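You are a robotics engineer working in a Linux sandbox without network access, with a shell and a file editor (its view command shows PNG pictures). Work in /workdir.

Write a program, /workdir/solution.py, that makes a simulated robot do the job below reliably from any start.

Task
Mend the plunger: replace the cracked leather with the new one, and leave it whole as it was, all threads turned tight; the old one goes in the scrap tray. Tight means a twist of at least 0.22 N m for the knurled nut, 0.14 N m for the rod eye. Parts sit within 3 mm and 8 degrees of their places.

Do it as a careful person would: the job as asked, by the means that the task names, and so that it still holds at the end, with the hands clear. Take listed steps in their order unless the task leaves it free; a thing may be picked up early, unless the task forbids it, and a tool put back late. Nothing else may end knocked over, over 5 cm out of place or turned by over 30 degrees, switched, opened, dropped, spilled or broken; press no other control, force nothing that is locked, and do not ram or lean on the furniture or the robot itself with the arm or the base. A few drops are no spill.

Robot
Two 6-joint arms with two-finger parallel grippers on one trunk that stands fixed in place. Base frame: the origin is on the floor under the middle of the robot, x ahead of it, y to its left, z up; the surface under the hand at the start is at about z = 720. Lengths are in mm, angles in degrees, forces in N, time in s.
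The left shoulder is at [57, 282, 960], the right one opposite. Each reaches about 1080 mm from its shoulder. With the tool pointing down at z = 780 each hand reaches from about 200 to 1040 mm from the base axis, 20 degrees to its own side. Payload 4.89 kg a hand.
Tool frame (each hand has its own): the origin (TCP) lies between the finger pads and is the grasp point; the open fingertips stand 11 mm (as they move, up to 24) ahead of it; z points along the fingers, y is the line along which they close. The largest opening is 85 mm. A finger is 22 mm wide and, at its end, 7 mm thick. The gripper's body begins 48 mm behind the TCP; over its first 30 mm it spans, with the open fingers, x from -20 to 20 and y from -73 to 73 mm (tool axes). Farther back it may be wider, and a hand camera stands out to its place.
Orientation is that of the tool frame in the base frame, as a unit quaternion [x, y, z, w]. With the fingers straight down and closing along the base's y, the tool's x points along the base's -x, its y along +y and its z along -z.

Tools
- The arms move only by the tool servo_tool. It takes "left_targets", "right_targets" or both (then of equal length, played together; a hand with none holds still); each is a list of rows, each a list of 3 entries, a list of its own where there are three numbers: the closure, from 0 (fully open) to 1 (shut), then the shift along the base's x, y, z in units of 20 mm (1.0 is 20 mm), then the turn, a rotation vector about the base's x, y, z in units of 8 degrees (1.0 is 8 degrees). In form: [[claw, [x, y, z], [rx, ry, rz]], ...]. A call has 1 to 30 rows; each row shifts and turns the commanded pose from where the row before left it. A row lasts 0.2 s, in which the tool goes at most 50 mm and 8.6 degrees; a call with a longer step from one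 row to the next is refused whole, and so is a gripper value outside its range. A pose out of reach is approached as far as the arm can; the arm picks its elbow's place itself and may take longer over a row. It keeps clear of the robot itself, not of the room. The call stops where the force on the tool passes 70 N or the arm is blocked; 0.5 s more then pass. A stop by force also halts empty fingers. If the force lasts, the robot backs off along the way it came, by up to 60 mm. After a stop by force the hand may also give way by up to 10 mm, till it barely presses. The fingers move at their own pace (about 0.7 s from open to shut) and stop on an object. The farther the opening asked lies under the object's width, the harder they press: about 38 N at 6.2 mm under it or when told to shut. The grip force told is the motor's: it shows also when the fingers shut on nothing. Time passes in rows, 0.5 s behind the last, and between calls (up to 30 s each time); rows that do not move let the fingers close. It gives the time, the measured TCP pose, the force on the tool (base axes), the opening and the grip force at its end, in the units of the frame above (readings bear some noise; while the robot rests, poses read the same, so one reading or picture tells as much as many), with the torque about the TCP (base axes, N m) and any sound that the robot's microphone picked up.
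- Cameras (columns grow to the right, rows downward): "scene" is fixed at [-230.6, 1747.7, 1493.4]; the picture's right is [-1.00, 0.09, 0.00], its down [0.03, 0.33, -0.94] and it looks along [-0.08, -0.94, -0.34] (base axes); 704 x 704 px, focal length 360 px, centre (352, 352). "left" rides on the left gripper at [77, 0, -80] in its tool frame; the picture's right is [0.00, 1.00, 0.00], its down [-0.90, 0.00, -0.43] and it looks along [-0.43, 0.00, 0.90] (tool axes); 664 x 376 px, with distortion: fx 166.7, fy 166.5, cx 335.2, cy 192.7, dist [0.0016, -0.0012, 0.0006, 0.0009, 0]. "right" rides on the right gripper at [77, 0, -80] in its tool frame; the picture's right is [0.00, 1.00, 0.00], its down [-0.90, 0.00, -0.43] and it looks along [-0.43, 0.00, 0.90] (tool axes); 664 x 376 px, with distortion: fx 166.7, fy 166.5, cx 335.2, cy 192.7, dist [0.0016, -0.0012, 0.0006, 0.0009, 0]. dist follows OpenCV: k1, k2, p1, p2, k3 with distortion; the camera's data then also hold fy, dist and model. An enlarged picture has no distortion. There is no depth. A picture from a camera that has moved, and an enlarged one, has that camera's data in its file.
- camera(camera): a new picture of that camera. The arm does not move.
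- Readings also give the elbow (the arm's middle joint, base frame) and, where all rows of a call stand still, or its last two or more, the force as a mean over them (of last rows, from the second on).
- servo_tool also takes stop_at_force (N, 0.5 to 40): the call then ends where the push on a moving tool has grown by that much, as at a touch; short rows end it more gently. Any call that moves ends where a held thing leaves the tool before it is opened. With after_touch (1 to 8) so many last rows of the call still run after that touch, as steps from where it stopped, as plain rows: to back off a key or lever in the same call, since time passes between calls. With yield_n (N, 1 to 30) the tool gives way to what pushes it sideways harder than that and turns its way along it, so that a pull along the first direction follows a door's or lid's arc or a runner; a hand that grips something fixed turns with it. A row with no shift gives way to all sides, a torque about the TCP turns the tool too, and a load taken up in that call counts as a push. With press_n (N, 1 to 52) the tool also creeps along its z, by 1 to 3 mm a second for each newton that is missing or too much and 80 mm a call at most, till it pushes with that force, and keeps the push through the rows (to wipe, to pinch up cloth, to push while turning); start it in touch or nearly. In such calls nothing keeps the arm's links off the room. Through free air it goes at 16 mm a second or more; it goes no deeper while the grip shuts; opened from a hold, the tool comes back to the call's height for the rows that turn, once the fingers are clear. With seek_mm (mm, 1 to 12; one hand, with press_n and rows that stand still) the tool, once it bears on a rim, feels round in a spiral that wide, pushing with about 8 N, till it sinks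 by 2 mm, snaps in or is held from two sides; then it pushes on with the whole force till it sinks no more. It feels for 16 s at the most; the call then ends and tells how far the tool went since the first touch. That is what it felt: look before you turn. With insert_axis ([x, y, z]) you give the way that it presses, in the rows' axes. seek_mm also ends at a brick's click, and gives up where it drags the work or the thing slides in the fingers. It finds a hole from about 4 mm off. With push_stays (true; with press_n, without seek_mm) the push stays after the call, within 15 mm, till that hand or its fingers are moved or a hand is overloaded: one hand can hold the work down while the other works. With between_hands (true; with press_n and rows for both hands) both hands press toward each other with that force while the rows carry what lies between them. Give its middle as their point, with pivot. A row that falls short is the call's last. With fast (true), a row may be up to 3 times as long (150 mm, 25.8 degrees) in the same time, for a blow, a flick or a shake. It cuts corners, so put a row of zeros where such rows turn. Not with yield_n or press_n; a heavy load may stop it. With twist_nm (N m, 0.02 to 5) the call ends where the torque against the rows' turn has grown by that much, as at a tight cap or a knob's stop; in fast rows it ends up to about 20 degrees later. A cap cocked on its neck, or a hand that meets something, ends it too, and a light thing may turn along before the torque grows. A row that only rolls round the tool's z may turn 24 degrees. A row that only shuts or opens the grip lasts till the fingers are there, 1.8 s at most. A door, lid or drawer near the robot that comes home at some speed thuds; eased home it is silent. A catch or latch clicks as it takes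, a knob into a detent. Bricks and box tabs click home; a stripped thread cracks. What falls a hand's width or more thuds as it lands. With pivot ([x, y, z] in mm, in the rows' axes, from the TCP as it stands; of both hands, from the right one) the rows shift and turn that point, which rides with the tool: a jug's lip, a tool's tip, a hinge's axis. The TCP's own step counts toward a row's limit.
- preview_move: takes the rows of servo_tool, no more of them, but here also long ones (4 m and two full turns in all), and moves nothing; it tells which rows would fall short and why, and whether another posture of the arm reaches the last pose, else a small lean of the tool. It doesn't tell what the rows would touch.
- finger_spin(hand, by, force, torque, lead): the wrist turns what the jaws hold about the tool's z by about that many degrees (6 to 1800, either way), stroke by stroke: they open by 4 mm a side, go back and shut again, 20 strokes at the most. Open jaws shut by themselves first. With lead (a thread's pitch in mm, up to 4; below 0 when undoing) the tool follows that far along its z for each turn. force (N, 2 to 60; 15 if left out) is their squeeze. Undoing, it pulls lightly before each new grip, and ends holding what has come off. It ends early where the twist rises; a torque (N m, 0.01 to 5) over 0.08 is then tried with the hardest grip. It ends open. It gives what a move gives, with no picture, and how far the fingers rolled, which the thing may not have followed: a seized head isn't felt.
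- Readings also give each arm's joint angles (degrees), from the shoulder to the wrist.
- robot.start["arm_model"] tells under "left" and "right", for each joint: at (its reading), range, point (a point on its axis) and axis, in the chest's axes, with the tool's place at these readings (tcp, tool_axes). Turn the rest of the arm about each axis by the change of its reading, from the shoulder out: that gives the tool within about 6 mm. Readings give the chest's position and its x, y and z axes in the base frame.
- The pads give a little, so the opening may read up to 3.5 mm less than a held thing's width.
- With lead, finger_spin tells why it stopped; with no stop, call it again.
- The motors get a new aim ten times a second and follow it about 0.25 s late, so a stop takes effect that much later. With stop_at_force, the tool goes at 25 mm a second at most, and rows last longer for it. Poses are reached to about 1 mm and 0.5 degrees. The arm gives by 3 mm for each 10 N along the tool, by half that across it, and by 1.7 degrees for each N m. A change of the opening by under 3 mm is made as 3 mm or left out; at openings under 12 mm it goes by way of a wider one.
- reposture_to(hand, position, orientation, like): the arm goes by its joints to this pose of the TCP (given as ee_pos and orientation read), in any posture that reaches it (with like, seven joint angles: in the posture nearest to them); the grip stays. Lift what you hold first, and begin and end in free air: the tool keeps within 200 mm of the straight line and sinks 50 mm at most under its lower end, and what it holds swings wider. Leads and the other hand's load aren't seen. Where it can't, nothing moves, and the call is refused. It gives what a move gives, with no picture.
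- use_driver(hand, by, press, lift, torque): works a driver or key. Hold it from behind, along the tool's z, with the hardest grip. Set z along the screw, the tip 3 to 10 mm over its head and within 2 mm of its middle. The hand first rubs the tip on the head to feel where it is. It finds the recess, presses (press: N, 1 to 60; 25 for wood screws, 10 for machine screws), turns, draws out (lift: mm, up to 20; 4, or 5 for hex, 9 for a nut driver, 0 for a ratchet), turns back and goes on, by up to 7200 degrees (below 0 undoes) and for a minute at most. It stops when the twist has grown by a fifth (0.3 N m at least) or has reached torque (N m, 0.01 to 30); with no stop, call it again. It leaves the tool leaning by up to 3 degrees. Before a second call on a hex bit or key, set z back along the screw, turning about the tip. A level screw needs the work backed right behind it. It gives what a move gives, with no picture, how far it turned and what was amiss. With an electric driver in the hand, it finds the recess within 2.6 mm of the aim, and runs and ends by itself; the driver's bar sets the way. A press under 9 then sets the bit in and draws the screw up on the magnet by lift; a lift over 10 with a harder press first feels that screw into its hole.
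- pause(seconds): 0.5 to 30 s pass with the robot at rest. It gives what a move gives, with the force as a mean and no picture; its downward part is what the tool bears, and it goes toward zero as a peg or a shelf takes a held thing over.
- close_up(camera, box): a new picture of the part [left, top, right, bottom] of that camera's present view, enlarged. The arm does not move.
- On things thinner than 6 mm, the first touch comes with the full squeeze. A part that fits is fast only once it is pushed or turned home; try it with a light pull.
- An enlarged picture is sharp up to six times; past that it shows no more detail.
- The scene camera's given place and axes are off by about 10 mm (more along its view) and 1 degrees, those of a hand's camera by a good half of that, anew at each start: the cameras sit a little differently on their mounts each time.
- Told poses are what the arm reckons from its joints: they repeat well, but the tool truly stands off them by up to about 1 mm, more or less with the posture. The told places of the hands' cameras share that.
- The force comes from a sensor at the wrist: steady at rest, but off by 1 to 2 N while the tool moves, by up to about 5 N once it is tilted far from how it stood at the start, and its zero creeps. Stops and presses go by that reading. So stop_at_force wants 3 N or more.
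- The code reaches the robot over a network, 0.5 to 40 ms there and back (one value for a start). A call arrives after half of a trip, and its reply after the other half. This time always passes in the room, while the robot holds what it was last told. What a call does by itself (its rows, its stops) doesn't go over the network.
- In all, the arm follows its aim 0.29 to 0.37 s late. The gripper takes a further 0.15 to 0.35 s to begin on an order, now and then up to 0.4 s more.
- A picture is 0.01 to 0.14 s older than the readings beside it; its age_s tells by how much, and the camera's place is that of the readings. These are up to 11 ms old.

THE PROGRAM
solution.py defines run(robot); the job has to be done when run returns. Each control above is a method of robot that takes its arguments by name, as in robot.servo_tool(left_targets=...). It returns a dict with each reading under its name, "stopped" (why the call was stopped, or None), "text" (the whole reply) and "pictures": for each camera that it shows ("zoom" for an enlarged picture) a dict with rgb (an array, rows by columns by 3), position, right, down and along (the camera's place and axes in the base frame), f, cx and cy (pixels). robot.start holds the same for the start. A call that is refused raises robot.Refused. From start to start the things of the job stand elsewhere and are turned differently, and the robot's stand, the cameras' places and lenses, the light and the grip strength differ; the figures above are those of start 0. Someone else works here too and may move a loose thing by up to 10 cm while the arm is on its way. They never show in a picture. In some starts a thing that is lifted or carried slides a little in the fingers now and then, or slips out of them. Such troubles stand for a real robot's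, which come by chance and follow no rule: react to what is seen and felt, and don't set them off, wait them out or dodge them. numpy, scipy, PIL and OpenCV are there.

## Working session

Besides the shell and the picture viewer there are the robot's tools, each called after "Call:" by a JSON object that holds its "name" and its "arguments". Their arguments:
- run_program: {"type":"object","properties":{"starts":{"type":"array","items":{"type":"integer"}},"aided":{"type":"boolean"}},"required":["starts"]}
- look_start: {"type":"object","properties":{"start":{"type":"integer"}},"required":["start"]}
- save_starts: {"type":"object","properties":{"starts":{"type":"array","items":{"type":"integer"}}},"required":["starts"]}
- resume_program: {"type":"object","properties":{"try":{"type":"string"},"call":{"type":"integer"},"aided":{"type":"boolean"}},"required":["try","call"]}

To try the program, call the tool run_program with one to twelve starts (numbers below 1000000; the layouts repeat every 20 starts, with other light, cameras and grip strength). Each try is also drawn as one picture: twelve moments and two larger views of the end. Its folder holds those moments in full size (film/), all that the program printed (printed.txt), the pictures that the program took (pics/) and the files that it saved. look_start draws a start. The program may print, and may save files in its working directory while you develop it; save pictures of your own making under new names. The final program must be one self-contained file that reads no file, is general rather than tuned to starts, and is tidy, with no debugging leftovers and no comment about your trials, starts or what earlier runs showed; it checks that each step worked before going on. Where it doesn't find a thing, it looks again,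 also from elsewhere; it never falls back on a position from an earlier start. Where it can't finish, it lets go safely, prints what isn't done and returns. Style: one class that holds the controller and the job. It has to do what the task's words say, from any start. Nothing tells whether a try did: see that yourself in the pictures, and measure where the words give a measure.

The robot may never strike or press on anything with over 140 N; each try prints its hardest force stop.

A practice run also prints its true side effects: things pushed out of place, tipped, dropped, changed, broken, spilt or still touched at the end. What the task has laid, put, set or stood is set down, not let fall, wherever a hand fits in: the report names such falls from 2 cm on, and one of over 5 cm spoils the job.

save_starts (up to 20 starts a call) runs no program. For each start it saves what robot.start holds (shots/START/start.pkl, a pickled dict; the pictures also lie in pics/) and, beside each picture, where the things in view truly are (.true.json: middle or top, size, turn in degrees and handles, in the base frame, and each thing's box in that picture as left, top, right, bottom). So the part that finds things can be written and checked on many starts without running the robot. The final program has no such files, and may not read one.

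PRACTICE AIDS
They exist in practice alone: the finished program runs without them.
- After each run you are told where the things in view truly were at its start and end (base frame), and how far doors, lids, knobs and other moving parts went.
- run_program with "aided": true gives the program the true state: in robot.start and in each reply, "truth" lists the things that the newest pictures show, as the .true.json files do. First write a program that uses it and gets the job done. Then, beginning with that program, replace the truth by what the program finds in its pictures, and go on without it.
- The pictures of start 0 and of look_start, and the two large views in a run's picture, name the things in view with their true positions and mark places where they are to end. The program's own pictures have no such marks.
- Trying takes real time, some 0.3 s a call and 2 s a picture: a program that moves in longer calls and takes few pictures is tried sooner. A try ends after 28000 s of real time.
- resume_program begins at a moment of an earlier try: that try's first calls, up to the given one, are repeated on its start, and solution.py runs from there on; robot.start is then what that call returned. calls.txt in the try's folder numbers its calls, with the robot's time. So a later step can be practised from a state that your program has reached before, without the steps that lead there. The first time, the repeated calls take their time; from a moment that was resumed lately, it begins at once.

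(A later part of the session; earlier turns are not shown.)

View /tmp/m.png

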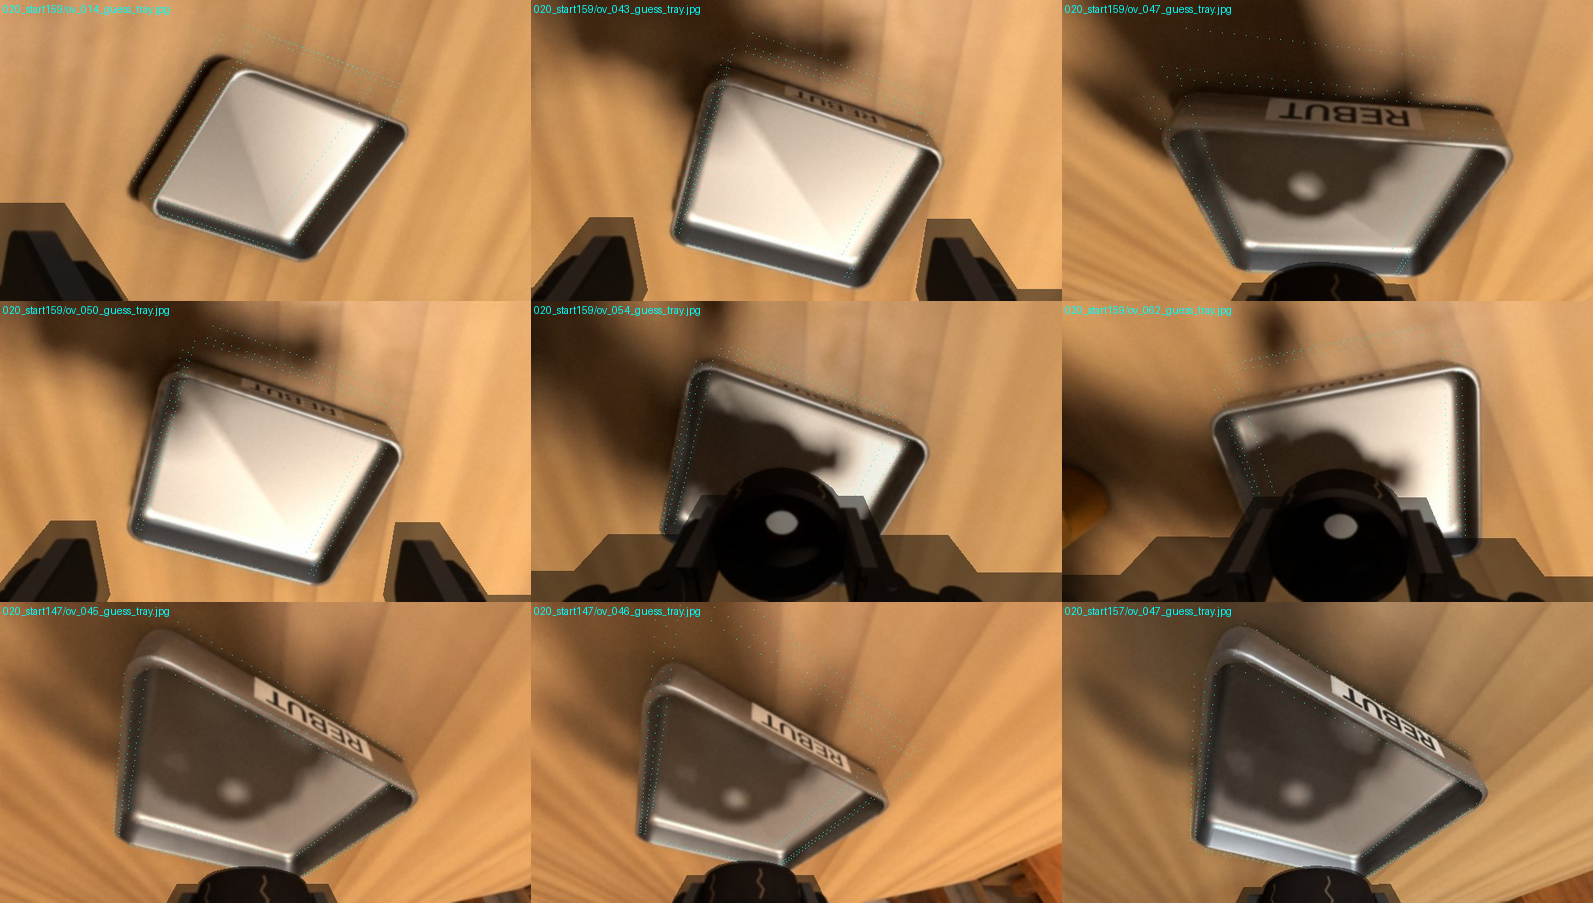

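```bash
cd /workdir && n=$(grep -n 'TROUBLE the new leather' runs/020_start157/log.txt | head -1 | cut -d: -f1); sed -n "$((n-36)),$((n+45))p" runs/020_start157/log.txt | cut -c1-250
```

```text
 438.8 RELEASED cracked leather err [0.3, 0.1, 0.1] slant 0.2/0
 438.8   guess cracked leather #53 n 1 score [0.75] colour 0.91 err [0.3, -0.7, 0.0] slant 0.0/0 OK cpu 0.1
 438.8   guess new leather not in view
 440.9     travel>glide r 2 [0.0, 0.0, 60.0, 0.1, 0.0, 0.0] -> [725.4, 307.4, 866.2, 194.5, 35.1] F [2.5, -2.9, -2.7] M [0.43, 0.27, -0.09] op 85.2 0.0 
 446.6     travel>glide r 25 [-101.0, -572.9, 4.6, 23.3, 3.0, -194.4] -> [625.3, -265.2, 870.6, -0.1, -5.2] F [1.0, -1.7, -1.1] M [0.21, 0.22, -0.19] op 85.2 0.1 
 446.6   guess new leather #54 n 2 score [0.72, 0.55] colour 0.94 err [0.2, -0.7, 0.0] slant 0.0/0 OK cpu 0.2
 446.6 PLAN new leather rod ('right', [0.35, 106.85, -35.0, -35.0]) cpu 1.0
 451.4     travel>glide r 14 [51.4, -6.3, -64.6, 20.8, -15.3, 107.0] -> [676.7, -272.3, 806.0, 106.9, -35.3] F [2.3, -0.9, -1.8] M [0.19, 0.35, -0.01] op 72.4 0.0 
 451.4   guess new leather #55 n 2 score [0.65, 0.41] colour 0.32 err [-0.3, -1.0, 0.0] slant 0.0/0 OK cpu 0.3
 452.6     take>glide r 1 [-0.5, 0.5, -8.0, -0.4, 0.2, -0.0] -> [676.5, -271.5, 798.0, 106.8, -34.8] F [2.2, -1.4, -1.3] M [0.21, 0.33, -0.02] op 72.0 0.0 
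 455.5     take>sink r 11 [0.0, 0.0, -44.4, 0.0, 0.0, 0.0] -> [676.8, -271.6, 753.7, 106.8, -34.8] F [2.5, -1.4, -1.2] M [0.21, 0.35, 0.0] op 72.0 0.1 
 457.6     grip>open_to r 1 [0.0, 0.0, 0.0, 0.0, 0.0, 0.0] -> [677.0, -271.5, 754.5, 106.8, -34.8] F [0.1, -0.2, 0.1] M [0.04, 0.03, -0.01] op 52.4 18.5 
 458.9 TRUTH MOVED new leather [675.0, -265.0, 740.0] -> [675.0, -265.0, 751.0] tilt 0
 458.9     lift>rise r 3 [0.0, 0.0, 12.0, 0.0, 0.0, 0.0] -> [676.8, -271.4, 765.5, 106.8, -34.8] F [-0.4, -0.0, -1.1] M [0.06, -0.02, -0.05] op 52.4 19.2 H err [0.3, -1.7, -0.0] slant 0.0/0 yaw -65.0 
 460.6     travel>glide r 4 [0.0, 0.0, 90.0, 0.1, -0.2, -0.0] -> [676.5, -271.5, 855.8, 106.8, -34.8] F [-0.4, -0.0, -1.1] M [0.06, -0.02, -0.04] op 52.4 18.9 H err [1.0, -1.8, -0.7] slant 0.0/0 yaw -65.0 
 463.3     travel>glide r 10 [-25.4, 246.2, 67.8, 0.1, -0.2, -1.8] -> [651.0, -25.4, 924.0, 105.1, -34.8] F [-0.2, -0.2, -0.8] M [0.07, 0.0, -0.05] op 52.4 19.0 H err [0.8, -1.6, -0.5] slant 0.7/1 yaw -67.0 
 463.3   guess plunger stand #56 n 1 score [0.71] colour 0.82 err [-1.0, -0.6, 0.0] slant 0.0/0 OK cpu 0.1
 464.4     put>glide r 1 [0.1, 0.1, -4.4, -0.1, 0.5, -0.1] -> [651.4, -25.6, 919.5, 105.0, -34.8] F [-0.3, -0.1, -0.5] M [0.02, -0.01, -0.03] op 52.4 19.5 H err [0.1, -1.8, -0.0] slant 0.0/0 yaw -67.0 
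 469.5     lower>sink r 41 [0.0, 0.0, -132.0, 0.0, 0.0, 0.0] -> [651.4, -25.5, 843.0, 105.1, -34.8] F [-0.1, -0.1, -1.3] M [0.08, 0.02, -0.02] op 52.4 18.9 H err [0.1, -1.7, -0.5] slant 0.1/0 yaw -67.0 stopped in row 23 (right hand): the force on the
 470.4     lower>ease_past r 1 [0.0, 0.0, 2.5, 0.0, 0.0, 0.0] -> [651.5, -25.6, 846.0, 105.0, -34.8] F [-0.4, 0.1, -1.1] M [0.04, -0.01, -0.05] op 52.4 18.9 H err [0.2, -1.8, -0.5] slant 0.0/0 yaw -67.0 
 472.7     ease_past>sink r 8 [0.0, 0.0, -11.0, 0.0, 0.0, 0.0] -> [651.5, -25.5, 835.2, 105.0, -34.8] F [-0.3, -0.1, -0.4] M [0.02, -0.03, -0.03] op 52.4 18.6 H err [0.2, -1.7, -0.3] slant 0.0/0 yaw -67.0 
 473.9     lower>sink r 18 [0.0, 0.0, -47.7, 0.0, 0.0, 0.0] -> [651.5, -25.4, 829.2, 105.0, -34.8] F [0.2, 0.2, 0.8] M [-0.01, -0.02, -0.02] op 52.8 19.2 H err [0.2, -1.6, -0.3] slant 0.0/1 yaw -67.0 stopped in row 3 (right hand): the force on the to
 474.8     lower>ease_past r 1 [0.0, 0.0, 2.5, 0.0, 0.0, 0.0] -> [651.4, -25.2, 831.4, 105.0, -34.8] F [-0.4, 0.2, -0.7] M [0.0, -0.03, -0.04] op 52.4 18.6 H err [0.1, -1.4, -0.1] slant 0.0/1 yaw -67.0 
 476.6     ease_past>sink r 8 [0.0, 0.0, -11.0, 0.0, 0.0, 0.0] -> [651.5, -25.3, 829.3, 105.0, -34.8] F [0.3, 0.1, 0.1] M [0.01, 0.02, -0.02] op 52.8 19.0 H err [0.2, -1.5, -0.2] slant 0.0/1 yaw -67.0 stopped in row 6 (right hand): the force on the t
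 477.5     lower>ease_past r 1 [1.5, -0.1, 2.4, 0.0, 0.0, 0.0] -> [652.0, -26.0, 830.8, 105.1, -34.8] F [-4.8, -1.2, -1.1] M [0.02, 0.09, 0.0] op 52.4 18.3 H err [0.6, -1.2, -0.7] slant 0.3/1 yaw -67.0 
 479.0     ease_past>sink r 8 [0.0, 0.0, -11.0, 0.0, 0.0, 0.0] -> [652.2, -25.9, 829.4, 105.1, -34.8] F [-4.0, -1.3, 0.3] M [0.04, 0.07, -0.02] op 52.4 18.6 H err [0.8, -1.1, -0.1] slant 0.1/1 yaw -67.0 stopped in row 5 (right hand): the force on the
 479.9     lower>ease_past r 1 [0.0, 1.8, 2.3, 0.0, 0.0, 0.0] -> [652.2, -25.8, 829.8, 105.2, -34.6] F [-5.9, -4.7, -3.2] M [-0.06, 0.09, 0.02] op 52.4 18.3 H err [0.8, -1.1, -0.7] slant 0.4/1 yaw -67.0 
 481.5     ease_past>sink r 8 [0.0, 0.0, -11.0, 0.0, 0.0, 0.0] -> [652.3, -25.8, 829.3, 105.2, -34.7] F [-4.0, -3.6, -0.6] M [-0.05, 0.04, -0.01] op 52.4 18.1 H err [0.8, -1.1, -0.2] slant 0.6/1 yaw -67.0 stopped in row 5 (right hand): the force on t
 482.4     lower>ease_past r 1 [-1.5, 1.7, 2.4, 0.0, 0.0, 0.0] -> [651.3, -25.1, 830.0, 104.8, -34.3] F [-3.3, -7.4, -3.4] M [-0.07, 0.02, -0.02] op 52.4 18.1 H err [-0.0, -1.5, -0.5] slant 0.6/1 yaw -67.0 
 483.9     ease_past>sink r 8 [0.0, 0.0, -11.0, 0.0, 0.0, 0.0] -> [651.2, -24.7, 829.0, 104.8, -34.5] F [-3.4, -2.9, 0.1] M [-0.07, 0.03, -0.01] op 52.4 19.2 H err [-0.1, -1.0, -0.5] slant 0.4/3 yaw -67.0 stopped in row 5 (right hand): the force on t
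 484.8     lower>ease_past r 1 [-1.2, -0.7, 2.7, 0.0, 0.0, 0.0] -> [651.2, -24.6, 831.6, 104.7, -34.4] F [0.4, -4.3, -2.8] M [-0.07, -0.04, -0.03] op 52.4 19.0 H err [-0.1, -0.9, 0.1] slant 0.4/3 yaw -67.0 
 486.5     ease_past>sink r 8 [0.0, 0.0, -11.0, 0.0, 0.0, 0.0] -> [651.0, -24.4, 829.0, 104.8, -34.5] F [-0.8, -2.5, -0.2] M [-0.07, -0.06, -0.05] op 52.4 18.6 H err [-0.3, -0.7, -0.5] slant 0.3/4 yaw -67.0 stopped in row 6 (right hand): the force on
 487.4     lower>ease_past r 1 [-0.2, -2.3, 2.7, 0.0, 0.0, 0.0] -> [650.9, -24.8, 832.3, 104.8, -34.6] F [2.5, -0.3, -1.4] M [0.05, -0.07, -0.05] op 52.4 18.3 H err [0.6, -1.1, -0.2] slant 0.2/4 yaw -67.0 
 489.2     ease_past>sink r 8 [0.0, 0.0, -11.0, 0.0, 0.0, 0.0] -> [651.0, -25.2, 829.2, 104.8, -34.7] F [0.3, -0.2, 0.7] M [0.09, -0.05, -0.07] op 52.4 18.4 H err [0.7, -1.4, -0.3] slant 0.1/4 yaw -66.0 stopped in row 6 (right hand): the force on the
 490.1     lower>ease_past r 1 [1.2, -1.5, 2.5, 0.0, 0.0, 0.0] -> [651.3, -26.2, 831.2, 104.8, -34.7] F [0.6, 1.4, -1.5] M [0.03, -0.03, -0.04] op 52.4 18.3 H err [0.0, -1.4, -0.3] slant 0.1/4 yaw -67.0 
 491.8     ease_past>sink r 8 [0.0, 0.0, -11.0, 0.0, 0.0, 0.0] -> [651.7, -26.6, 829.3, 104.7, -34.8] F [-0.6, -0.0, -0.8] M [0.03, -0.05, -0.06] op 52.4 18.6 H err [0.4, -0.8, -1.2] slant 0.1/2 yaw -66.0 stopped in row 6 (right hand): the force on t
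 491.8 TROUBLE the new leather does not go down to its place [('new leather', [650.0, -21.0, 816.0], 2)]
 495.7     lift>rise r 16 [0.0, 0.0, 79.2, 0.0, 0.0, 0.0] -> [651.5, -26.7, 909.4, 104.9, -34.9] F [-0.1, -0.0, -1.0] M [0.05, 0.02, -0.03] op 52.4 18.5 H err [0.2, -0.9, -1.1] slant 0.1/2 yaw -66.0 
 496.8     travel>glide r 1 [0.0, 0.0, 21.2, 0.0, -0.1, -0.0] -> [651.3, -26.8, 930.4, 104.9, -34.9] F [-0.3, -0.1, -1.3] M [0.08, 0.0, -0.05] op 52.4 19.2 H err [0.0, -1.0, -1.1] slant 0.1/2 yaw -66.0 
 499.5     travel>glide r 10 [-239.0, -98.0, 0.2, -0.0, -0.1, 15.1] -> [412.4, -124.8, 930.7, 120.2, -34.9] F [-0.4, 0.3, -0.7] M [-0.01, -0.01, -0.03] op 52.4 18.4 H err [0.9, -0.5, -0.8] slant 0.1/2 yaw -51.0 
 501.2     travel>glide r 5 [-0.1, 0.0, -120.1, -0.0, -0.1, -0.2] -> [412.6, -124.5, 811.3, 119.8, -34.5] F [-0.7, 0.1, 0.0] M [-0.04, -0.09, -0.06] op 52.4 19.1 H err [0.2, -1.3, -0.2] slant 0.4/2 yaw -51.0 
 502.1     put>glide r 1 [-0.3, -0.3, -4.7, 0.3, 0.2, 0.2] -> [412.7, -124.4, 805.9, 120.3, -34.8] F [-0.8, 0.2, -0.5] M [-0.02, -0.07, -0.06] op 52.4 18.5 H err [0.2, -1.1, -0.6] slant 0.3/2 yaw -51.0 
 503.0     glide>glide r 1 [-0.4, -0.4, 0.7, -0.1, 0.1, -0.3] -> [411.8, -125.8, 806.8, 119.8, -34.9] F [-0.8, 0.3, -0.6] M [-0.03, -0.07, -0.07] op 52.4 18.6 H err [0.3, -1.5, -0.7] slant 0.1/2 yaw -51.0 
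 507.4     lower>sink r 24 [0.0, 0.0, -74.3, 0.0, 0.0, 0.0] -> [412.0, -125.5, 743.9, 119.9, -34.9] F [-0.7, 0.1, 0.3] M [-0.02, -0.07, -0.07] op 52.4 18.8 H err [0.5, -1.2, -0.6] slant 0.1/0 yaw -51.0 stopped in row 19 (right hand): the force on the
 508.7     release>open_to r 1 [0.0, 0.0, 0.0, 0.0, 0.0, 0.0] -> [412.0, -125.5, 743.9, 119.9, -34.9] F [-0.8, 0.2, -0.1] M [-0.03, -0.07, -0.06] op 71.6 0.0 
 512.0     release>rise r 13 [0.0, 0.0, 62.1, 0.0, 0.0, 0.0] -> [411.6, -125.9, 806.2, 119.9, -34.9] F [-0.6, 0.4, -0.4] M [-0.02, -0.04, -0.05] op 71.6 0.1 
 512.0 RELEASED new leather err [0.5, -1.2, -0.6] slant 0.1/0
 516.1     travel>glide r 16 [184.8, 106.2, 229.5, -27.1, 15.6, -119.9] -> [595.9, -19.8, 1035.4, -0.1, 3.1] F [-1.9, -0.0, -0.4] M [-0.05, -0.19, -0.18] op 85.2 0.0 
 519.9     travel>glide r 14 [66.2, -36.8, -86.9, 5.8, -4.0, 110.1] -> [661.7, -55.8, 948.0, 110.1, -5.3] F [-1.7, -0.3, -0.1] M [0.0, -0.17, -0.17] op 85.2 0.1 
 526.4     travel>glide r 28 [-17.9, 16.2, 24.0, 0.0, 12.2, -220.1] -> [644.6, -39.6, 973.1, -109.8, 20.1] F [-0.1, -0.9, -0.6] M [0.14, 0.02, -0.1] op 85.2 0.0 
 530.4     travel>glide r 15 [-79.7, 19.9, -36.3, -30.2, -21.3, 109.8] -> [565.0, -19.6, 938.0, 0.2, -23.0] F [-0.5, -1.1, -0.1] M [0.16, -0.01, -0.15] op 85.2 0.1 
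 530.4   fit calibrate plunger stand 0.7 moved [0.3, 0.0, -0.4] err [0.2, -0.4, -0.4] slant 0.0/0 [0.2907, -1.1688, 3.4019, -0.0036, 0.0049, 0.0153]
 530.4   fit calibrate plunger stand 0.7 moved [0.0, -0.0, -0.0] err [0.2, -0.4, -0.4] slant 0.0/0 [0.1846, -1.2519, 3.5476, -0.0039, 0.0053, 0.0145]
 530.4   fit calibrate plunger stand 0.7 moved [-0.0, -0.1, 0.0] err [0.2, -0.5, -0.0] slant 0.0/0 [0.2243, -0.915, 3.3959, -0.0033, 0.005, 0.0141]
 530.4   guess new leather not in view
 533.5     travel>glide r 6 [-203.7, -100.8, -67.2, 0.0, 18.0, -0.2] -> [361.2, -121.2, 870.2, 0.0, -5.0] F [-0.9, -0.2, 0.1] M [0.01, -0.04, -0.19] op 85.2 0.0 
 533.5   guess new leather #69 n 2 score [0.75, 0.6] colour 0.93 err [0.1, -0.6, 0.0] slant 0.0/0 OK cpu 0.2
 533.5 PLAN new leather rod ('right', [0.73, 120.13, -35.0, -35.0]) cpu 1.3
 539.0     travel>glide r 16 [50.4, -3.7, -64.2, 21.3, -12.4, 120.1] -> [412.9, -124.0, 806.1, 119.6, -35.1] F [-0.9, 0.4, -0.3] M [-0.05, -0.09, -0.06] op 72.4 0.0 
 539.0   guess new leather #70 n 2 score [0.72, 0.31] colour 0.25 err [-0.1, -0.7, 0.0] slant 0.0/0 OK cpu 0.3
 540.2     take>glide r 1 [-1.5, -1.1, -8.1, -0.2, 0.1, 0.5] -> [410.8, -125.4, 798.0, 120.1, -35.0] F [-0.2, 0.5, 0.1] M [-0.07, -0.03, -0.01] op 72.4 0.0 
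 543.5     take>sink r 13 [0.0, 0.0, -54.4, 0.0, 0.0, 0.0] -> [411.0, -125.3, 743.7, 120.1, -35.0] F [-0.4, 0.3, 0.0] M [-0.06, -0.05, -0.03] op 72.4 0.1 
 545.2     grip>open_to r 1 [0.0, 0.0, 0.0, 0.0, 0.0, 0.0] -> [411.1, -125.3, 744.2, 120.5, -34.7] F [0.0, -0.1, 0.7] M [-0.01, 0.04, 0.0] op 52.4 18.9 
 546.5 TRUTH MOVED new leather [408.0, -120.0, 730.0] -> [408.0, -120.0, 742.0] tilt 0
 546.5     lift>rise r 3 [0.0, 0.0, 12.0, 0.0, 0.0, 0.0] -> [410.7, -125.3, 755.9, 120.5, -34.7] F [0.0, -0.2, -1.2] M [0.09, 0.03, -0.02] op 52.4 19.1 H err [0.1, -0.9, -0.3] slant 0.0/0 yaw -50.0 
 548.4     travel>glide r 4 [0.0, 0.0, 90.0, 0.0, -0.0, -0.0] -> [410.7, -125.3, 845.8, 120.5, -34.7] F [0.0, -0.2, -0.9] M [0.07, 0.04, -0.02] op 52.4 19.0 H err [0.1, -0.9, 0.6] slant 0.0/0 yaw -50.0 
 551.1     travel>glide r 10 [243.0, 101.2, 77.4, 0.0, -0.0, 14.5] -> [653.6, -23.8, 922.8, 134.8, -35.0] F [-0.7, 1.0, -0.6] M [-0.1, -0.05, 0.0] op 52.4 19.2 H err [1.0, -0.2, -0.4] slant 0.3/0 yaw -36.0 
 551.1   guess plunger stand #71 n 1 score [0.7] colour 0.84 err [0.4, -0.8, 0.0] slant 0.0/0 OK cpu 0.1
 552.2     put>glide r 1 [0.1, -0.3, -3.6, -0.2, -0.3, 0.2] -> [653.7, -24.0, 919.6, 135.3, -34.4] F [-0.7, 0.5, -0.2] M [-0.07, -0.07, -0.02] op 52.4 18.8 H err [0.2, -0.5, 0.4] slant 0.3/0 yaw -35.0 
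 560.0     lower>sink r 40 [0.0, 0.0, -132.2, 0.0, 0.0, 0.0] -> [654.3, -24.3, 799.4, 135.3, -34.4] F [-0.7, 0.7, 1.0] M [-0.11, -0.11, -0.02] op 52.4 19.2 H err [0.8, -0.8, 0.2] slant 0.3/0 yaw -35.0 stopped in row 3 (right hand): the force on the t
 561.3     release>open_to r 1 [0.0, 0.0, 0.0, 0.0, 0.0, 0.0] -> [654.3, -24.3, 799.4, 135.3, -34.4] F [-0.8, 0.4, 0.4] M [-0.08, -0.11, -0.02] op 72.4 0.1 
 566.8     release>rise r 24 [0.0, 0.0, 119.6, 0.0, 0.0, 0.0] -> [653.9, -24.3, 919.5, 135.3, -34.4] F [-1.0, 0.1, -0.5] M [0.03, -0.08, -0.08] op 72.8 0.2 
 566.8 RELEASED new leather err [0.8, -0.8, 0.2] slant 0.3/0
 571.0     travel>glide r 17 [-88.7, 4.6, 17.3, -8.3, 3.5, -135.3] -> [565.4, -19.6, 936.6, -0.1, -23.3] F [-0.3, -1.1, -0.7] M [0.16, -0.01, -0.15] op 85.2 0.0 
 571.0   guess plunger stand #72 n 1 score [0.72] colour 0.97 err [-0.4, -0.4, 0.0] slant 0.0/0 OK cpu 0.1
 571.0   guess new leather #73 n 9 score [0.77, 0.76, 0.35] colour 0.98 err [0.1, -0.5, 0.7] slant 0.0/0 OK cpu 0.4
 571.0   guess follower ring #74 n 1 score [0.73] colour 0.88 err [0.6, -0.7, 0.0] slant 0.0/0 OK cpu 0.1
 571.0 PLAN follower ring rod ('right', [0.27, -0.53, -35.0, -35.0]) cpu 1.2
 574.8     travel>glide r 5 [38.8, 159.0, -130.6, -0.2, -11.7, -0.4] -> [604.7, 139.5, 806.1, -0.9, -34.6] F [0.0, -1.3, -0.3] M [0.2, 0.0, -0.11] op 60.4 0.1 
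 574.8   guess follower ring #75 n 1 score [0.58] colour 0.51 err [0.7, -0.5, 0.0] slant 0.0/0 OK cpu 0.1
 575.9     take>glide r 1 [-0.4, 0.1, -8.1, -0.1, -0.4, 0.4] -> [604.4, 140.2, 797.8, -0.3, -35.3] F [0.0, -1.7, -0.3] M [0.23, 0.02, -0.09] op 60.4 0.0 
 576.8     glide>glide r 1 [-0.1, -0.6, 0.2, 0.3, 0.3, -0.2] -> [604.6, 139.0, 797.8, -0.3, -34.7] F [-0.1, -1.5, -0.3] M [0.21, 0.01, -0.11] op 60.4 0.1 
```

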